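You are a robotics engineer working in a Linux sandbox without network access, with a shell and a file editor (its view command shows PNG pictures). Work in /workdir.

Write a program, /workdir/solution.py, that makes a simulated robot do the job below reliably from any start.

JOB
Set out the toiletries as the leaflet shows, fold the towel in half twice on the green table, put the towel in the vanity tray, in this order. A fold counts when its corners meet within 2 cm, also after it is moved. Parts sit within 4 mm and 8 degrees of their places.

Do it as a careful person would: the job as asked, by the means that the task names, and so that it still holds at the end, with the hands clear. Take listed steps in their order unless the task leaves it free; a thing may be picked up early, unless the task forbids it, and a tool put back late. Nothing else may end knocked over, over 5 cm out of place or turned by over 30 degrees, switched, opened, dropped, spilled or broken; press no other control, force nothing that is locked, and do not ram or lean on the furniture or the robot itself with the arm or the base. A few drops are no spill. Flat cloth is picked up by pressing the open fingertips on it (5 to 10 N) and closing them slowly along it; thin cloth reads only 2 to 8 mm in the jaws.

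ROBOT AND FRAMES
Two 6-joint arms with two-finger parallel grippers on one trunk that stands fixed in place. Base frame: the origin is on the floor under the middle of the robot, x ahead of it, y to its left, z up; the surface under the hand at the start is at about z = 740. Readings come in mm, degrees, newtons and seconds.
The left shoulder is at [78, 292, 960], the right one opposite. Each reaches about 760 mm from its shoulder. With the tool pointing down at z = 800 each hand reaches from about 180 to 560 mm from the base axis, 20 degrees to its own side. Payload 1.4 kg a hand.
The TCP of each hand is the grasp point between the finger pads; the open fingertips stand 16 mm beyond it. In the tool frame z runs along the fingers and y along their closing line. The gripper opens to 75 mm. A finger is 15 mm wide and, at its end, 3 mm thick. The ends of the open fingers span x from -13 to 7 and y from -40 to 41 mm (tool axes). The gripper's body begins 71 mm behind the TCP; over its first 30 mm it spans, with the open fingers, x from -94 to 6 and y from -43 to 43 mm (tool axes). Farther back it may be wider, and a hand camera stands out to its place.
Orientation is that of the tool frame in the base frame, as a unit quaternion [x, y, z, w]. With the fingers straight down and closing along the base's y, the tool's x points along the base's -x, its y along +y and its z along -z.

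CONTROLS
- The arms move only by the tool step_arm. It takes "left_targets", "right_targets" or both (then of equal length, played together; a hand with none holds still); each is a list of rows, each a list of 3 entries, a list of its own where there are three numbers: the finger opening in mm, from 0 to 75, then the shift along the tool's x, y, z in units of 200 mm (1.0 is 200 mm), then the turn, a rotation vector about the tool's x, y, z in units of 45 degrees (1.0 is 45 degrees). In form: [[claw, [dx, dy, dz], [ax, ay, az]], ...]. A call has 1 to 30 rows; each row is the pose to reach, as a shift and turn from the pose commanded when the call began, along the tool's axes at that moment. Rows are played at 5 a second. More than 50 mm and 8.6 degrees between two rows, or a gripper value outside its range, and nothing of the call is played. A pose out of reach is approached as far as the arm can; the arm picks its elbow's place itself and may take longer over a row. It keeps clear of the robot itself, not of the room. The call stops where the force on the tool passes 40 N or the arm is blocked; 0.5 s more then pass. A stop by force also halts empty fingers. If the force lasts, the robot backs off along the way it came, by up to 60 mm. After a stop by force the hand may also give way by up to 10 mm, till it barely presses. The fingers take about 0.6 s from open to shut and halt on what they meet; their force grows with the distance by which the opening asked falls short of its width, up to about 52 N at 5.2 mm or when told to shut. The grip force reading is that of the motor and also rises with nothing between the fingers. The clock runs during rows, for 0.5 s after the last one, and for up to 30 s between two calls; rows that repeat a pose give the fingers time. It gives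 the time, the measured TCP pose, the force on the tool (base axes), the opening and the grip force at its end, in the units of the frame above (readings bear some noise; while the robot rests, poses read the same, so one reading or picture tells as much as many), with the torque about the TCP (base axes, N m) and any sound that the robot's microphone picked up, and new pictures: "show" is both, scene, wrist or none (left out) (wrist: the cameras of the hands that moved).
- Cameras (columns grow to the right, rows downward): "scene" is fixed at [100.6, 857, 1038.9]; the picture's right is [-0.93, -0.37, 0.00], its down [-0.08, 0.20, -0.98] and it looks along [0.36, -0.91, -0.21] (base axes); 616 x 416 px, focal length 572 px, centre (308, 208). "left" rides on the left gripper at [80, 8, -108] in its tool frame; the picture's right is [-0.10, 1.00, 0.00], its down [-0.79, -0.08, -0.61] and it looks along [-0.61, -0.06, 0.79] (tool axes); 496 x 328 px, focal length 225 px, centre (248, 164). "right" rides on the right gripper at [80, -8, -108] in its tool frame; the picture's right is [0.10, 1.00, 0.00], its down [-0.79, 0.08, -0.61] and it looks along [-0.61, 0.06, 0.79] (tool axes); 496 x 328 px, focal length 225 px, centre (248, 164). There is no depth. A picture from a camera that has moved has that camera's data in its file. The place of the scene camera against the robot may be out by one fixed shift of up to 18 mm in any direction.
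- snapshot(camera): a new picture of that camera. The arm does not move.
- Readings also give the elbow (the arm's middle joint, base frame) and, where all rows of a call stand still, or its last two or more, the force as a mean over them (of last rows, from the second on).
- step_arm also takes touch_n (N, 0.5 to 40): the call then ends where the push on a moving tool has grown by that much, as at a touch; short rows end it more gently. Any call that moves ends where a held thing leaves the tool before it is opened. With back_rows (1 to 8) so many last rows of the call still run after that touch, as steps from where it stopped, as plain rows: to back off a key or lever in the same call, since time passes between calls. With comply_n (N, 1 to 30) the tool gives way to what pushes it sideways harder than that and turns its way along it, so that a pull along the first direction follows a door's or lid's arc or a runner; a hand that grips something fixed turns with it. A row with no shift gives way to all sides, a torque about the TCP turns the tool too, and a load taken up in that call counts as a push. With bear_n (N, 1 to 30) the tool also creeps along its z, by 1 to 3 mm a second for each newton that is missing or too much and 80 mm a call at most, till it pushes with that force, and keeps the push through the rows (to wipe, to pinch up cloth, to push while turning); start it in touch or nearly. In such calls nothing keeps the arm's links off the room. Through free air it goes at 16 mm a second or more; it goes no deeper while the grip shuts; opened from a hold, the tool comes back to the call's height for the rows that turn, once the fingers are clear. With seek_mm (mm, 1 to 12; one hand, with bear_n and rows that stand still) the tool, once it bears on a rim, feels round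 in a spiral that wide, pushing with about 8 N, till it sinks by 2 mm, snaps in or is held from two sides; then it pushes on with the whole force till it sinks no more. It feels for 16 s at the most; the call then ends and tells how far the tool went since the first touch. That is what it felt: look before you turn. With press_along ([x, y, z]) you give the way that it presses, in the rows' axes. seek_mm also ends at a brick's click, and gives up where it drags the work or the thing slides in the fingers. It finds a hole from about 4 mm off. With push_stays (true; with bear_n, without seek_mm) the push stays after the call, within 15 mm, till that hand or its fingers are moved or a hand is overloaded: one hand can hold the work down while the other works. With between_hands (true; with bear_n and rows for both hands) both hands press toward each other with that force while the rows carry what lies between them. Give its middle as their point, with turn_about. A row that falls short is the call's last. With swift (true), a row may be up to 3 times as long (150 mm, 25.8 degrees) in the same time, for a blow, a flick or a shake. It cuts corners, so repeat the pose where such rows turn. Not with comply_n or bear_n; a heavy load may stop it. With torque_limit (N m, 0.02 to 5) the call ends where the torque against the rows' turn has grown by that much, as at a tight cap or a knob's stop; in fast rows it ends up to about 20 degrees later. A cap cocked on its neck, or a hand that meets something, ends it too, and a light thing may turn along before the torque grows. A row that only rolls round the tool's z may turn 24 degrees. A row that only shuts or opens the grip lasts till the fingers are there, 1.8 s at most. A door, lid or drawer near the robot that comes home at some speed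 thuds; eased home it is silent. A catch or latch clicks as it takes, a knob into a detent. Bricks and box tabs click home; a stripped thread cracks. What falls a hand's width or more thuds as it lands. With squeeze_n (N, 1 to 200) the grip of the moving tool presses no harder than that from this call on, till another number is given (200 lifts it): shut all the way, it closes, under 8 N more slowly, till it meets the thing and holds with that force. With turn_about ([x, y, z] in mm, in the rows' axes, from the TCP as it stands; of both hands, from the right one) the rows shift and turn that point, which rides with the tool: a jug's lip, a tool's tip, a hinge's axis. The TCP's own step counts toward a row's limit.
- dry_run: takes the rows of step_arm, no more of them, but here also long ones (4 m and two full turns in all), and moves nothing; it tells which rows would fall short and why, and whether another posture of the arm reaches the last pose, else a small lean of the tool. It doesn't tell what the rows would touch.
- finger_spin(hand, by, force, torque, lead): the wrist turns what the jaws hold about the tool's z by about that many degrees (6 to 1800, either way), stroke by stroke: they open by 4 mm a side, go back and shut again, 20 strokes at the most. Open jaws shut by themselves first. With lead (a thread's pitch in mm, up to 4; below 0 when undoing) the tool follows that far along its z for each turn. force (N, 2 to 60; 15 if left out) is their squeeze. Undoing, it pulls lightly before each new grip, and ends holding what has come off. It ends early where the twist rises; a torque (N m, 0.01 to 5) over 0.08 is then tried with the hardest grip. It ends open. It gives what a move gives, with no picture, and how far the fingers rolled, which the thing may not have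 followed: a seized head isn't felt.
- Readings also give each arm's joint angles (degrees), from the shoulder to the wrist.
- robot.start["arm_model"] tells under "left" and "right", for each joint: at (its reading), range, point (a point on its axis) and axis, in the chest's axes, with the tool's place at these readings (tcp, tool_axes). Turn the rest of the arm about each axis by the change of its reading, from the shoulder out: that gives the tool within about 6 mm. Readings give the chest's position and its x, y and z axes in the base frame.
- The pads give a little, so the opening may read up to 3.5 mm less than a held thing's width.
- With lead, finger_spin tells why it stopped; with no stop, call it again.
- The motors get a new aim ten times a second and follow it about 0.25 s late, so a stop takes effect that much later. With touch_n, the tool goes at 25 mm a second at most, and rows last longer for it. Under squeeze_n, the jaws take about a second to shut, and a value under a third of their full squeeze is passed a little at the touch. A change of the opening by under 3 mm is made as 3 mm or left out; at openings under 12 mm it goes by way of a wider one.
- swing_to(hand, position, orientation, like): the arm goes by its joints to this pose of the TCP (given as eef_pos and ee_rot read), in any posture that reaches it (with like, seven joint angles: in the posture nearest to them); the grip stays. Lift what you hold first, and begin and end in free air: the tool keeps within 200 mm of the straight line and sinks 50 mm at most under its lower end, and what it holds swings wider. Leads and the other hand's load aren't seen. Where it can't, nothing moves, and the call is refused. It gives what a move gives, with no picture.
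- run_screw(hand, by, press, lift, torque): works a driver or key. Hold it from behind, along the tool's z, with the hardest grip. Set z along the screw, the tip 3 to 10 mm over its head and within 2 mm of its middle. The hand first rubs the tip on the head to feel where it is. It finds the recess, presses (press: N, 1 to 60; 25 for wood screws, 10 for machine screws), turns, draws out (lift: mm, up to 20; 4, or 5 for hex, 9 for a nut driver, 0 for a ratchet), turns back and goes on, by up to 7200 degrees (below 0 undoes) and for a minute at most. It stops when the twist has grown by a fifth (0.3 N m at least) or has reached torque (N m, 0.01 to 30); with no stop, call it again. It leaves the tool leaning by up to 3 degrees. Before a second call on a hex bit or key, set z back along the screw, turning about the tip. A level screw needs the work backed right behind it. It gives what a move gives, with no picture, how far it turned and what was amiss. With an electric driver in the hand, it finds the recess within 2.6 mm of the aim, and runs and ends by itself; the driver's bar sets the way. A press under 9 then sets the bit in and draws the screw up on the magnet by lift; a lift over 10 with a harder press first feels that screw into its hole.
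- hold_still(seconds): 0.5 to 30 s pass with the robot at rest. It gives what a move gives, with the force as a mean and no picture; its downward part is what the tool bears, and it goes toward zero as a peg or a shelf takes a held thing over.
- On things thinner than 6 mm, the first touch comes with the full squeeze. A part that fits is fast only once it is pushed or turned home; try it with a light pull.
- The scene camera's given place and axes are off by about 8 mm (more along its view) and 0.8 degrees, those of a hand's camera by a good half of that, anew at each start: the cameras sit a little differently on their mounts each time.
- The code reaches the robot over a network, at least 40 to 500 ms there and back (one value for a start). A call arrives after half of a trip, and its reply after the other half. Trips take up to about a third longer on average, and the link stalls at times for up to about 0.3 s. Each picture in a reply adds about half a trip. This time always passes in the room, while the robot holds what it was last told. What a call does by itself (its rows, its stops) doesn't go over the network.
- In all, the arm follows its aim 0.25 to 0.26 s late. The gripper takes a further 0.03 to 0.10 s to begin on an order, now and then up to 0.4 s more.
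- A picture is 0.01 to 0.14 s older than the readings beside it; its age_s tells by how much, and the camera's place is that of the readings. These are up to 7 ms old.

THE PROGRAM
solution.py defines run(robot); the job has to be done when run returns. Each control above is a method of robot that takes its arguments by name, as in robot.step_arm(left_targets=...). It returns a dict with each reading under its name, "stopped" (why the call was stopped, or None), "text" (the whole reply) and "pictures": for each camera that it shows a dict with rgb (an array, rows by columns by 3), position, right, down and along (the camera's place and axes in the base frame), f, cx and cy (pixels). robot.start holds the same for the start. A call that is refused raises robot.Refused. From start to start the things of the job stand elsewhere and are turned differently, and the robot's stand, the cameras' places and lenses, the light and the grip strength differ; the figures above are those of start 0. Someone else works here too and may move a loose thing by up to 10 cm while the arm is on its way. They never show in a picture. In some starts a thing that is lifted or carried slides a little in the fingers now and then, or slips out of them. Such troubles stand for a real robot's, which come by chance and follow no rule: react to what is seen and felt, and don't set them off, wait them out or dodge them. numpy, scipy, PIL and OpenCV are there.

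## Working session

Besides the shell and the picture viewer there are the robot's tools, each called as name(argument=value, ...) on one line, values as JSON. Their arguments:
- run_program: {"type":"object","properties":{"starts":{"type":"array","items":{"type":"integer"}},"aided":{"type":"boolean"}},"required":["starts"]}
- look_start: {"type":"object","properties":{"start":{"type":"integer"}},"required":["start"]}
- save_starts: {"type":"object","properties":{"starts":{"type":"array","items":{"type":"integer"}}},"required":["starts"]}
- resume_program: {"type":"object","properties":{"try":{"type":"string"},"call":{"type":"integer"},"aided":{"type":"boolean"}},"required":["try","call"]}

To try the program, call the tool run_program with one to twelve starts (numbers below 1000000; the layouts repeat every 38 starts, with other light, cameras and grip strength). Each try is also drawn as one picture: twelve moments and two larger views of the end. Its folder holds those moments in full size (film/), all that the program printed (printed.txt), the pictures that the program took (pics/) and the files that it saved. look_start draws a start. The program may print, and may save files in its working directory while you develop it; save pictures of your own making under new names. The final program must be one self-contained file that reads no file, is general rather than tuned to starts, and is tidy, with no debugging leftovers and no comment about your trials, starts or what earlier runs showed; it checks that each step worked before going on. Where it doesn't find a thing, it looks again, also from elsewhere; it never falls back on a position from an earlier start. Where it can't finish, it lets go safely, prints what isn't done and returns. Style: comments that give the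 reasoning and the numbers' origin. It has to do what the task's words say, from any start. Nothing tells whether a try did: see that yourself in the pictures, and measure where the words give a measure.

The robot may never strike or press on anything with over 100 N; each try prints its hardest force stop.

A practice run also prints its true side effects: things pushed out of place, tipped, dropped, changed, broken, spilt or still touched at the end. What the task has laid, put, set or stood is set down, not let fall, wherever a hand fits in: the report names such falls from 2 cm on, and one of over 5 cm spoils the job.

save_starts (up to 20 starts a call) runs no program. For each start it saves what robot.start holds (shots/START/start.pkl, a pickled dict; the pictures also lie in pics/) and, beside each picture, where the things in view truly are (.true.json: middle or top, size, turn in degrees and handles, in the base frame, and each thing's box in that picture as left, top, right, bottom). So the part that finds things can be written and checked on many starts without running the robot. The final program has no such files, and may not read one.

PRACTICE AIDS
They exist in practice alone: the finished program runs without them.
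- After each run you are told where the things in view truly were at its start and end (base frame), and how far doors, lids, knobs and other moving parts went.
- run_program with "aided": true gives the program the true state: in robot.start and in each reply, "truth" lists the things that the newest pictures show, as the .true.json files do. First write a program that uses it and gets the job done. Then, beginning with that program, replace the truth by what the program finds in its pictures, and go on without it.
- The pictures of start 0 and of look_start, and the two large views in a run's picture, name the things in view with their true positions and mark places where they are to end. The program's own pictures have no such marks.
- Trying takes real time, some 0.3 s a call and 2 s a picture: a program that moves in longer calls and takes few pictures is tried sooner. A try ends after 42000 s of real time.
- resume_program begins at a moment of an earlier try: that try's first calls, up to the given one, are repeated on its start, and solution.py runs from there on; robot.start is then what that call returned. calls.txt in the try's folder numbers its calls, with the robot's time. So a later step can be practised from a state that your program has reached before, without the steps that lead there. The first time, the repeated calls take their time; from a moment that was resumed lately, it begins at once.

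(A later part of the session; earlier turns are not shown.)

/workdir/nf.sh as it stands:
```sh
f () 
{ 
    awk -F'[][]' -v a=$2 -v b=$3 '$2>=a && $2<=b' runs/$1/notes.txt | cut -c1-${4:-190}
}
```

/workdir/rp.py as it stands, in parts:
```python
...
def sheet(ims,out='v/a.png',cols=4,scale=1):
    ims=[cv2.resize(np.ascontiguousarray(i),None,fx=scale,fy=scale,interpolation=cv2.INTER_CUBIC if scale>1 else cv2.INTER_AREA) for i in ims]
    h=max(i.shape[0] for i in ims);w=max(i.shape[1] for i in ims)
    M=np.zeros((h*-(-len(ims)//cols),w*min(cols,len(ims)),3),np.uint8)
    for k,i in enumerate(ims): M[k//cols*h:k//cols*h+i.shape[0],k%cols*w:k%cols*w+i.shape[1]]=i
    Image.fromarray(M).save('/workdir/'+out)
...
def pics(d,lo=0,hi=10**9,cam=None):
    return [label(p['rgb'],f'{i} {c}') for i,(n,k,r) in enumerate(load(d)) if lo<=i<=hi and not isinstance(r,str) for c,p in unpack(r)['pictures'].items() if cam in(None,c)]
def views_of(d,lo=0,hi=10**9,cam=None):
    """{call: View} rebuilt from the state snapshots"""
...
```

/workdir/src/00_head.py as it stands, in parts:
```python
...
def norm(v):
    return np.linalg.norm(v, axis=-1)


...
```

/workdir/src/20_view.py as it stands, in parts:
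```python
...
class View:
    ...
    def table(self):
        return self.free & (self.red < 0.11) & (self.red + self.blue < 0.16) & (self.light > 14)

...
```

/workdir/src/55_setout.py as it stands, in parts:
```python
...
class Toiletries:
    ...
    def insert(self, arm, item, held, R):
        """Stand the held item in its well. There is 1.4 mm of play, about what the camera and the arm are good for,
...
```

```bash
cd /workdir && source nf.sh; for s in 12 13 14 15 17 18 20 22; do echo "== $s"; grep -E "  corner|  edge" runs/041_start$s/notes.txt | awk '{printf "%s %s:%s | ", $1,$2,$NF}'; echo;  grep -E "  pinch " runs/041_start$s/notes.txt | cut -c1-100; done; echo; f 041_start16 315 330; f 041_start23 330 345; f 041_start24 325 345
```

```text
== 12
[325] corner:0.88 | [325] corner:0.79 | [338] corner:0.87 | [338] corner:0.85 | [360] corner:0.81 | [363] corner:0.72 | [368] edge:0.91 | [375] edge:0.88 | [417] edge:0.83 | 
[327]   pinch left [-9.45 -5.96 -1.37] gap 2.70 [-3.5 -0.3  6.9]
[327]   pinch right [-4.66  2.49  1.47] gap 2.80 [-2.6 -1.9  7.7]
[370]   pinch left [-5.98 -1.8  -1.27] gap 6.20 [ 1.8 -3.8  4.6]
[419]   pinch right [-7.61  0.3  -1.69] gap 9.00 [-3.7 -4.1  6.7]
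== 13
[383] corner:0.88 | [383] corner:0.83 | [396] corner:0.88 | [396] corner:0.86 | [421] corner:0.82 | [424] corner:0.53 | 
[385]   pinch left [-9.13 -8.86 -1.14] gap 2.40 [-1.  -0.2  5.9]
[385]   pinch right [-7.67  1.39  5.12] gap 3.40 [-3.9 -3.3  8.3]
== 14
[386] corner:0.87 | [386] corner:0.58 | [399] corner:0.87 | [399] corner:0.75 | [424] corner:0.82 | [427] corner:0.48 | 
[388]   pinch left [-9.65 -4.78 -1.6 ] gap 3.10 [-3.6 -0.9  7. ]
[388]   pinch right [-4.15  4.26  3.59] gap 2.90 [-4.4 -1.   7.4]
== 15
[378] corner:0.85 | [378] corner:0.86 | [391] corner:0.88 | [391] corner:0.85 | [413] corner:0.83 | [416] corner:0.72 | [421] edge:0.86 | [428] edge:0.89 | [468] edge:0.83 | 
[380]   pinch left [-7.64 -3.91 -0.61] gap 2.90 [-4.3 -2.1  7.3]
[380]   pinch right [-0.    4.51  5.33] gap 3.00 [-3.8 -2.   7.6]
[423]   pinch left [-7.21 -1.85 -0.5 ] gap 4.20 [-0.5 -1.8  3.6]
[470]   pinch right [-2.78 -5.19  4.79] gap 8.60 [-3.  -5.1  7.9]
== 17
[350] corner:0.88 | [350] corner:0.84 | [363] corner:0.88 | [363] corner:0.87 | [385] corner:0.78 | [388] corner:0.53 | 
[352]   pinch left [ -5.35 -10.29  -1.07] gap 2.80 [-3.7 -1.3  6.5]
[352]   pinch right [-8.22  3.37  2.5 ] gap 2.60 [-1.9  1.   7.8]
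== 18
[423] corner:0.88 | [423] corner:0.85 | [436] corner:0.57 | [436] corner:0.88 | [458] corner:0.83 | [461] corner:0.65 | [466] edge:0.88 | [473] edge:0.84 | [514] edge:0.88 | 
[425]   pinch left [-10.07  -5.64  -1.43] gap 3.20 [-3.9 -0.2  7. ]
[425]   pinch right [-4.83 -3.49  4.55] gap 2.50 [-2.1 -0.8  7.2]
[468]   pinch left [-5.35 -1.55 -2.08] gap 9.00 [ 2.  -3.7  4.4]
[516]   pinch right [-4.3   5.63  0.21] gap 7.60 [-4.6 -4.3  6.9]
== 20
[349] corner:0.88 | [349] corner:0.84 | [362] corner:0.63 | [362] corner:0.74 | [384] corner:0.85 | [387] corner:0.66 | [392] edge:0.76 | [399] edge:0.85 | [440] edge:0.84 | 
[351]   pinch left [-9.14 -5.89 -1.47] gap 3.00 [-3.6 -2.2  4.8]
[351]   pinch right [-5.29  5.66  1.6 ] gap 2.60 [-4.2 -2.9  6.1]
[394]   pinch left [-4.12 -1.06  0.43] gap 4.60 [ 1.2 -2.8  4.4]
[442]   pinch right [-5.58  1.93  2.44] gap 8.60 [-4.4 -4.8  8.5]
== 22
[318] corner:0.85 | [318] corner:0.90 | [331] corner:0.58 | [331] corner:0.87 | [353] corner:0.86 | [356] corner:0.87 | [361] edge:0.91 | [368] edge:0.80 | [406] edge:0.83 | 
[320]   pinch left [-8.75 -5.78 -2.08] gap 3.20 [-4.4 -1.3  5.2]
[320]   pinch right [-4.77  6.9   6.49] gap 2.70 [-4.5 -4.3  7.2]
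[363]   pinch left [-4.57  0.82 -0.16] gap 5.00 [ 3.2 -3.9  5. ]
[408]   pinch right [-5.08 -6.91  0.7 ] gap 8.80 [-3.3 -4.7  6. ]

[317]   corner left [258.  543.5 742.5] -44.10 0.68
[317]   corner right [247.5 145.6 742.5] 44.70 0.79
[317] hover [[218,299,8],[246,-86,4],[-27,-108,3],[-39,269,3]]   D []
[318]   down left [ 0.06 -0.17  1.2 ] pitch 0 J3 120.61 [-1.7  0.5  2.5]
[318]   down right [-1.12  0.07  4.81] pitch 15 J3 68.42 [2.1 4.4 3.6]
[319]   pinch left [-6.58 -7.78  0.1 ] gap 3.10 [-2.9 -0.9  7. ]
[319]   pinch right [-6.09  4.41  2.32] gap 2.50 [-3.6 -3.9  6.3]
[321] pinched [[216,300,8],[245,-87,4],[-18,-95,14],[-40,276,12]] tips [[-39,262,4],[-19,-79,6]] D []
[322]    >> step_arm stopped in row 5 (right hand): the held thing left the tool; the commanded pose is now the measured one
[322] STOPPED stopped in row 5 (right hand): the held thing left the tool; the commanded pose is now the measured one
[324] Traceback (most recent call last):
[324] real 914.74 cpu 38.48
[330]    >> step_arm stopped in row 14 (left hand): the held thing left the tool; the commanded pose is now the measured one
[330] STOPPED stopped in row 14 (left hand): the held thing left the tool; the commanded pose is now the measured one
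[334]   pinch left [-17.39  -3.4   -1.55] gap 2.40 [-0.8 -0.4  4. ]
[334]   pinch right [-17.47  -1.79   0.89] gap 4.00 [4.  5.3 5. ]
[336] pinched [[225,250,9],[339,-129,8],[80,-202,3],[-21,176,12]] tips [[-20,161,2],[78,-183,4]] D []
[337]   led left [-2.48 -2.03 -1.51] [0 0 8] gap 2.20
[337]   led right [-1.3  -0.03 -4.14] [ 0  0 32] gap 2.50
[338]   led left [-1.2  -1.36 -1.97] [ 0  0 16] gap 2.20
[338]   led right [-0.14  2.77 -1.92] [ 0 10 24] gap 2.50
[339] hanging [[-11,211,49],[-1,-183,37],[-29,-189,298],[-24,193,318]] tips [[-21,177,310],[-20,-176,312]] D [22, 28]
[340]    >> step_arm stopped in row 22 (right hand): the held thing left the tool; the commanded pose is now the measured one
[340] STOPPED stopped in row 22 (right hand): the held thing left the tool; the commanded pose is now the measured one
[342] Traceback (most recent call last):
[342] real 986.82 cpu 20.43
[329] shot 3 cover 0.99 [[454. 598. 748.] [695. 287. 744.] [475. 122. 743.] [234. 435. 743.]] 1.00
[329] stroke [ 1.96 29.3  23.04  0.   -2.9 ] lack 1.96
[329] SPREAD [[232.9 445.7 745. ] [465.1 126.1 745. ]]
[337]   corner left [230.4 440.1 742.5] -4.00 0.84
[337]   corner right [478.8 124.9 742.5] 87.20 0.73
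[337] hover [[190,273,8],[431,-38,4],[211,-203,3],[-30,109,3]]   D []
[337] Traceback (most recent call last):
[337] real 1040.50 cpu 20.47
```

```bash
cd /workdir && source nf.sh; f 041_start23 322 333; python3 - <<'E'
from rp import *
ims=pics('041_start13',424,424)+pics('041_start14',427,427)+pics('041_start17',388,388)+pics('041_start18',430,430)+pics('041_start18',434,434)+pics('041_start22',329,329)+pics('041_start16',320,321)+pics('041_start23',336,336)
sheet([cv2.resize(i,(496,328)) for i in ims],cols=3)
E
```

```text
[328]   corner left [274.7 424.5 742.5] -34.50 0.87
[328]   corner right [350.9  28.6 742.5] 60.50 0.83
[328] hover [[235,249,9],[344,-127,8],[80,-200,3],[-28,180,3]]   D []
[329]   down left [-3.06 -1.48  1.07] pitch 0 J3 142.60 [ 0.  -0.3  2.3]
[329]   down right [-1.26  0.24  2.89] pitch 0 J3 71.30 [1.2 2.9 1.1]
[330]    >> step_arm stopped in row 14 (left hand): the held thing left the tool; the commanded pose is now the measured one
[330] STOPPED stopped in row 14 (left hand): the held thing left the tool; the commanded pose is now the measured one
```

View /workdir/v/a.png

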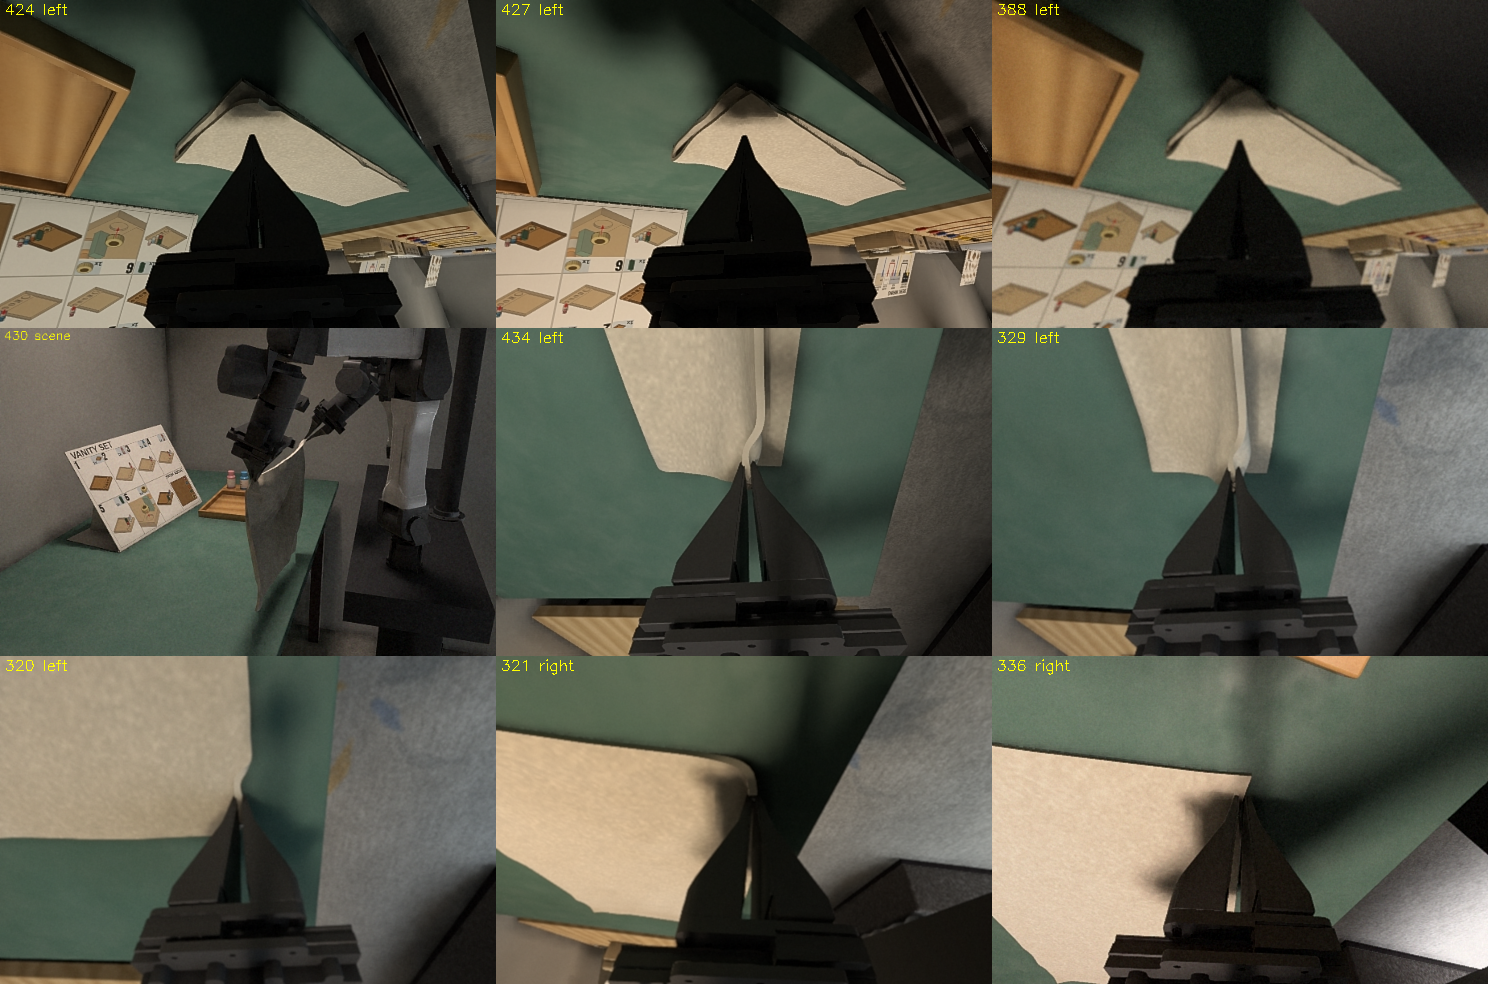

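```bash
cd /workdir && python3 - <<'E'
import re,ast,numpy as np
for s in (12,13,14,15,16,17,18,20,22,23,24):
    out=[]
    for l in open(f'runs/041_start{s}/notes.txt'):
        m=re.match(r'\[(\d+)\] (hover|hanging|FOLD1) (\[\[.*?\]\])',l)
        if m:
            P=np.array(ast.literal_eval(m[3])); out.append(np.linalg.norm(P-np.roll(P,-1,0),axis=1).round())
    print(s,*out)
E
source nf.sh; grep -E "shot|stroke" runs/041_start21/notes.txt | tail -22 | cut -c1-150; python3 - <<'E'
import sys; sys.path.insert(0,'/workdir')
from rp import *
ims=[np.array(Image.open(f)) for f in sorted(glob.glob('runs/041_start21/shot*.png'))[-12::2]]+[np.array(Image.open(sorted(glob.glob(f'runs/041_start{s}/shot*.png'))[k])) for s,k in ((18,-5),(22,-5),(16,-1))]
sheet(ims,cols=3)
E
```

```text
12 [398. 275. 392. 273.] [395. 268. 383. 267.] [396.  14. 388.  12.]
13 [356. 277. 396. 271.] [384. 272. 366. 271.] [395.  23. 385.  12.]
14 [390. 274. 381. 273.] [391. 273. 384. 272.] [393.  14. 389.  12.]
15 [395. 279. 393. 275.] [393. 274. 373. 269.] [396.  20. 386.  12.]
16 [386. 274. 377. 259.]
17 [394. 274. 393. 268.] [396. 270. 378. 272.] [396.  18. 385.  11.]
18 [396. 277. 396. 276.] [394. 264. 383. 240.] [391.   9. 389.   7.]
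20 [393. 277. 395. 277.] [393. 272. 378. 237.] [393.   9. 389.   7.]
22 [395. 277. 393. 271.] [394. 274. 386. 237.] [388.   8. 391.   9.]
23 [391. 274. 395. 272.] [394. 263. 383. 270.]
24 [393. 275. 394. 274.]
[342] shot 3 cover 0.91 [[634. 430. 743.] [681. 130. 744.] [405. 104. 743.] [366. 429. 743.]] 0.91
[342] stroke [42.   0.4  0.4  0.  -0. ] lack 42.53
[357] shot 3 cover 0.90 [[642. 352. 743.] [687.  27. 744.] [410.  -4. 743.] [373. 322. 743.]] 0.92
[357] stroke [37.4  6.3  0.1 10.7 -8.5] lack 34.74
[373] shot 3 cover 0.90 [[722. 428. 743.] [719.  99. 744.] [444.  99. 743.] [455. 397. 743.]] 0.90
[373] stroke [46.7  2.9  8.8  0.  13.6] lack 46.66
[388] shot 3 cover 0.89 [[632. 458. 743.] [699. 153. 744.] [427. 103. 743.] [371. 398. 743.]] 0.89
[388] stroke [36.4  2.3 12.7  0.  -6.1] lack 39.62
[403] shot 3 cover 0.88 [[625. 496. 743.] [668. 195. 744.] [393. 169. 743.] [370. 461. 743.]] 0.88
[403] stroke [53.   9.4  0.4  0.   0. ] lack 46.15
[420] shot 3 cover 0.91 [[661. 396. 743.] [707.  72. 744.] [431.  43. 743.] [393. 370. 743.]] 0.92
[420] stroke [36.2  0.4  2.9  0.  -0. ] lack 30.31
[435] shot 3 cover 0.89 [[660. 462. 743.] [707. 154. 744.] [435. 120. 743.] [410. 417. 743.]] 0.90
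[435] stroke [52.2  6.   0.5  0.   0. ] lack 48.83
[451] shot 3 cover 0.92 [[700. 355. 743.] [753.  31. 744.] [479.  -6. 743.] [432. 319. 743.]] 0.92
[451] stroke [25.52  0.64  1.53  0.    4.48] lack 26.79
[466] shot 3 cover 0.90 [[661. 365. 743.] [729.  62. 744.] [457.  13. 743.] [389. 335. 743.]] 0.92
[466] stroke [36.3  1.2  6.3 12.7 -6.1] lack 42.65
[481] shot 3 cover 0.90 [[711. 423. 743.] [741.  99. 744.] [465.  72. 743.] [445. 374. 743.]] 0.90
[481] stroke [29.97  2.22  0.05 16.54 -7.34] lack 43.20
[496] shot 3 cover 0.95 [[700. 404. 743.] [680.   7. 744.] [406.  15. 743.] [437. 343. 743.]] 0.96
[496] stroke [30.7  0.   0.3  0.  -4.6] lack 30.42
```

View /workdir/v/a.png

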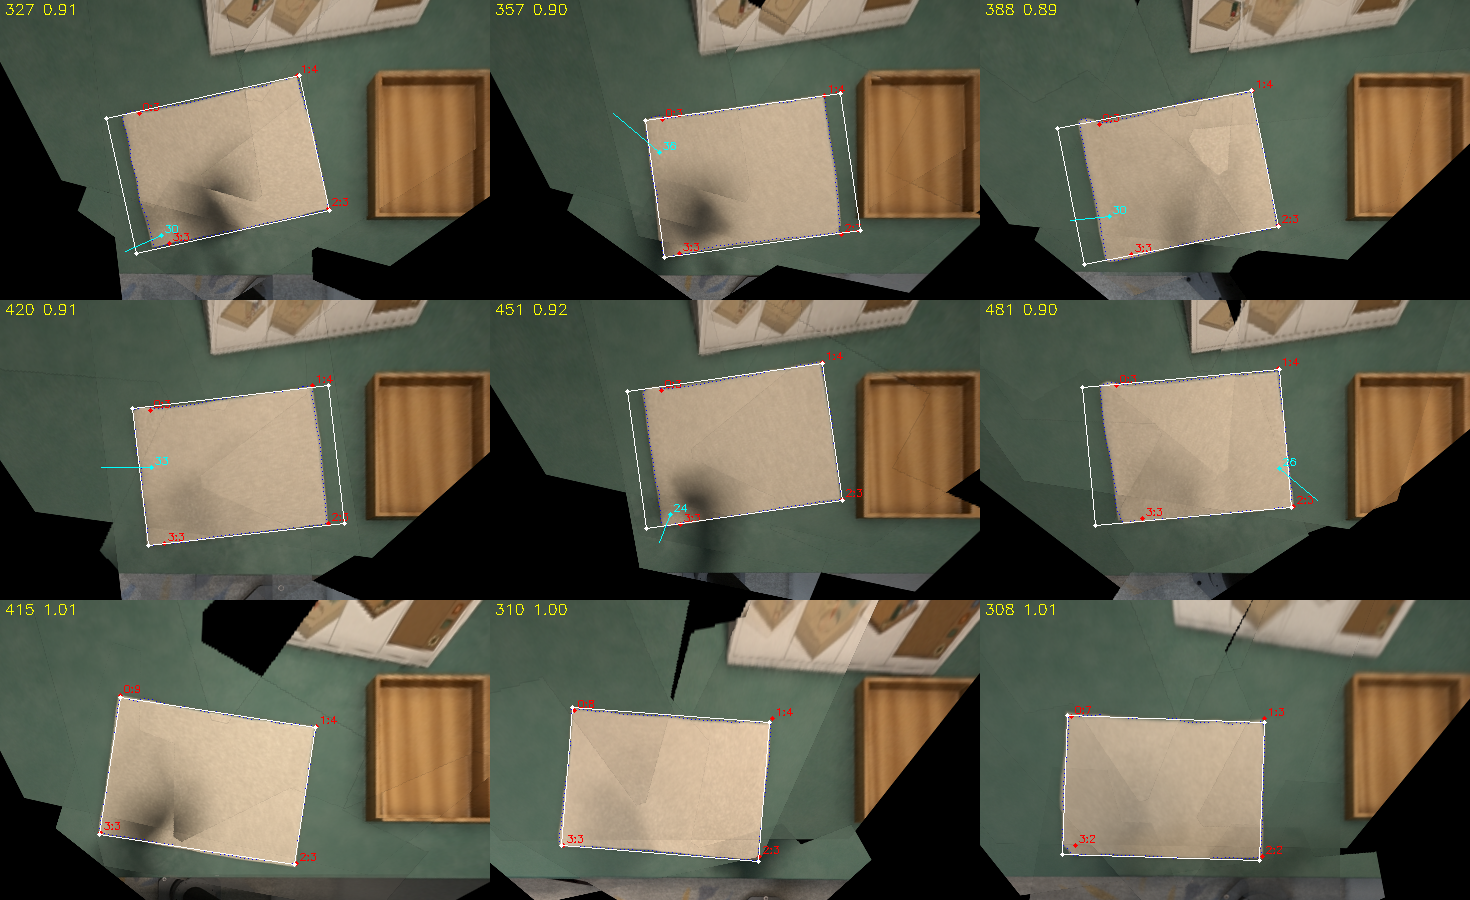

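```bash
cd /workdir && source nf.sh; f 041_start18 423 430; f 041_start22 318 325; f 041_start14 386 393;  python3 - <<'E'
from rp import *
ims=[]
for s,k in ((18,430),(22,325),(14,393)):
    d='041_start%d'%s
    ims+=[cv2.resize(np.clip(pics(d,k,k)[0][130:380,260:430]*1.6,0,255).astype(np.uint8),None,fx=1.4,fy=1.4), cv2.resize(pics(d,k-4,k-4)[0][60:235,160:330],None,fx=2,fy=2)]
sheet(ims,cols=4)
E
```

```text
[423]   corner left [357.4 457.5 742.5] -54.00 0.88
[423]   corner right [293.1  61.8 742.5] 38.40 0.85
[423] hover [[279,184,9],[253,-211,4],[-24,-195,3],[4,200,3]]   D []
[424]   down left [-1.31 -1.95  2.35] pitch 0 J3 117.09 [ 1.4 -0.3  2. ]
[424]   down right [0.18 0.39 3.1 ] pitch 0 J3 63.11 [-0.5 -1.6  1.9]
[425]   pinch left [-10.07  -5.64  -1.43] gap 3.20 [-3.9 -0.2  7. ]
[425]   pinch right [-4.83 -3.49  4.55] gap 2.50 [-2.1 -0.8  7.2]
[427] pinched [[254,191,8],[247,-206,4],[-10,-199,5],[14,190,2]] tips [[12,176,2],[-8,-178,8]] D []
[428]   led left [-3.19 -3.02 -2.51] [ 0  0 16] gap 3.00
[428]   led right [-0.2   2.86 -4.55] [ 0  0 56] gap 2.50
[429]   led left [-0.64 -1.41  0.35] [ 0  0 16] gap 3.20
[429]   led right [ 0.67  2.74 -3.8 ] [ 0  5 40] gap 2.50
[430] hanging [[-39,216,73],[-2,-175,43],[-15,-193,306],[-22,190,311]] tips [[-21,177,312],[-19,-176,314]] D [32, 23]
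[318]   corner left [371.  564.9 742.5] -47.10 0.85
[318]   corner right [350.  172.8 742.5] 39.30 0.90
[318] hover [[275,302,8],[258,-93,4],[-18,-68,3],[5,324,3]]   D []
[319]   down left [0.45 0.51 2.27] pitch 0 J3 96.35 [ 0.5 -0.5  1.8]
[319]   down right [0.79 1.75 7.83] pitch 35 J3 69.91 [-1.6 -0.9  3.1]
[320]   pinch left [-8.75 -5.78 -2.08] gap 3.20 [-4.4 -1.3  5.2]
[320]   pinch right [-4.77  6.9   6.49] gap 2.70 [-4.5 -4.3  7.2]
[322] pinched [[256,312,8],[256,-85,4],[-9,-54,3],[16,313,1]] tips [[13,301,1],[0,-34,10]] D []
[323]   led left [-2.09 -3.43 -4.17] [ 0  0 24] gap 2.90
[323]   led right [-0.64  1.68 -9.23] [ 0 35 32] gap 2.20
[324]   led left [-0.7  -2.29  0.9 ] [0 0 8] gap 2.90
[324]   led right [ 0.91  1.74 -0.76] [ 0 35  0] gap 2.00
[325] hanging [[-25,217,77],[-9,-175,37],[-23,-198,310],[-21,188,312]] tips [[-21,176,312],[-19,-177,319]] D [29, 27]
[386]   corner left [361.8 373.  742.5] -37.90 0.87
[386]   corner right [393.  -14.6 742.5] 52.10 0.58
[386] hover [[296,156,9],[359,-229,3],[87,-262,3],[26,114,3]]   D []
[387]   down left [-1.81 -0.92  1.83] pitch 0 J3 127.10 [-0.8  1.2  2.4]
[387]   down right [0.38 0.28 3.11] pitch 0 J3 71.71 [ 1.7 -0.2  1.3]
[388]   pinch left [-9.65 -4.78 -1.6 ] gap 3.10 [-3.6 -0.9  7. ]
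[388]   pinch right [-4.15  4.26  3.59] gap 2.90 [-4.4 -1.   7.4]
[390] pinched [[292,158,9],[350,-231,3],[99,-252,10],[39,107,11]] tips [[37,94,2],[98,-235,7]] D []
[391]   led left [-1.9  -1.89 -0.73] [ 0  0 16] gap 3.10
[391]   led right [-0.75  2.25 -0.14] [ 0  0 32] gap 2.90
[392]   led left [-1.35 -2.33 -2.41] [ 0  0 16] gap 3.10
[392]   led right [-0.72  1.63 -1.24] [ 0  5 40] gap 2.90
[393] hanging [[-15,202,45],[-12,-189,41],[-25,-193,314],[-23,191,317]] tips [[-22,176,309],[-21,-177,316]] D [14, 14]
```

View /workdir/v/a.png

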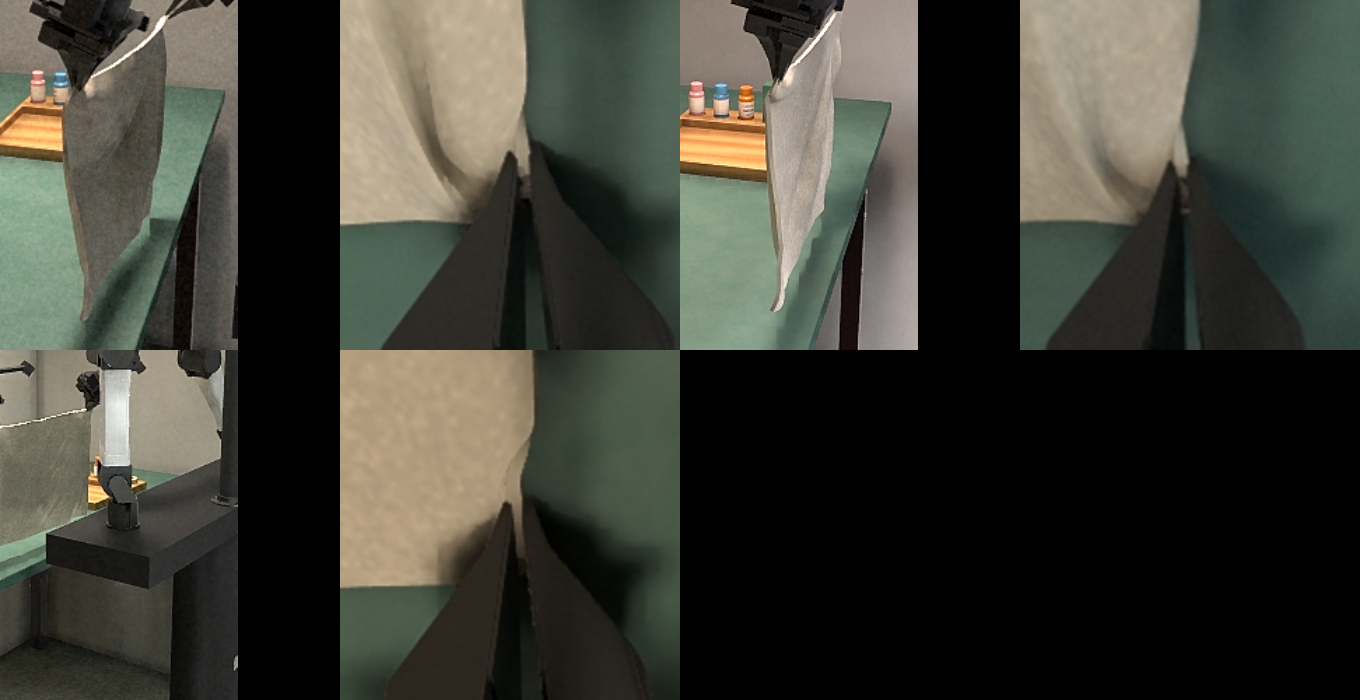

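```bash
cd /workdir && python3 - <<'E'
from rp import *
ims=[]
for s,k in ((13,424),(14,427),(17,388),(14,386)):
    v=views_of('041_start%d'%s,k,k)[k]
    box=np.s_[50:170,170:330]
    t=v.table()
    ims+=[np.clip(v.rgb[box]**0.5*18,0,255).astype(np.uint8), np.dstack([t[box]*255,(v.light[box]>14)*128,v.free[box]*100]).astype(np.uint8), np.repeat(np.clip((v.red+v.blue)[box]*300+50,0,255)[...,None],3,2).astype(np.uint8)]
    print(s,v.light[60:100:5,245].round(),(v.red)[60:100:5,245],(v.blue)[60:100:5,245], v.red[130,280],v.blue[130,280])
sheet(ims,cols=6,scale=1.5)
E
```

```text
13 [16. 15. 16. 10. 18. 37. 34. 17.] [-0.16 -0.22 -0.2  -0.26  0.08  0.21  0.23  0.19] [-0.06 -0.07 -0.07 -0.1  -0.09 -0.06 -0.07 -0.13] 0.28930044 0.0045580864
14 [13. 12. 13. 12.  5. 10. 31. 20.] [-0.11 -0.12 -0.12 -0.13 -0.16  0.14  0.29  0.33] [-0.24 -0.18 -0.22 -0.22 -0.21 -0.16 -0.13 -0.19] 0.2938919 0.001516819
17 [22. 12. 15.  3. 18. 32. 26. 50.] [-0.1  -0.18 -0.06 -0.17  0.21  0.3   0.24  0.28] [-0.06 -0.16 -0.09 -0.16 -0.13 -0.08 -0.16 -0.01] 0.28378677 0.005625725
14 [ 98.  98.  99.  96.  98.  85.  52. 141.] [0.05 0.04 0.06 0.06 0.08 0.05 0.17 0.3 ] [ 0.01  0.    0.01  0.01  0.01  0.   -0.09 -0.05] -0.084243774 -0.12844801
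```

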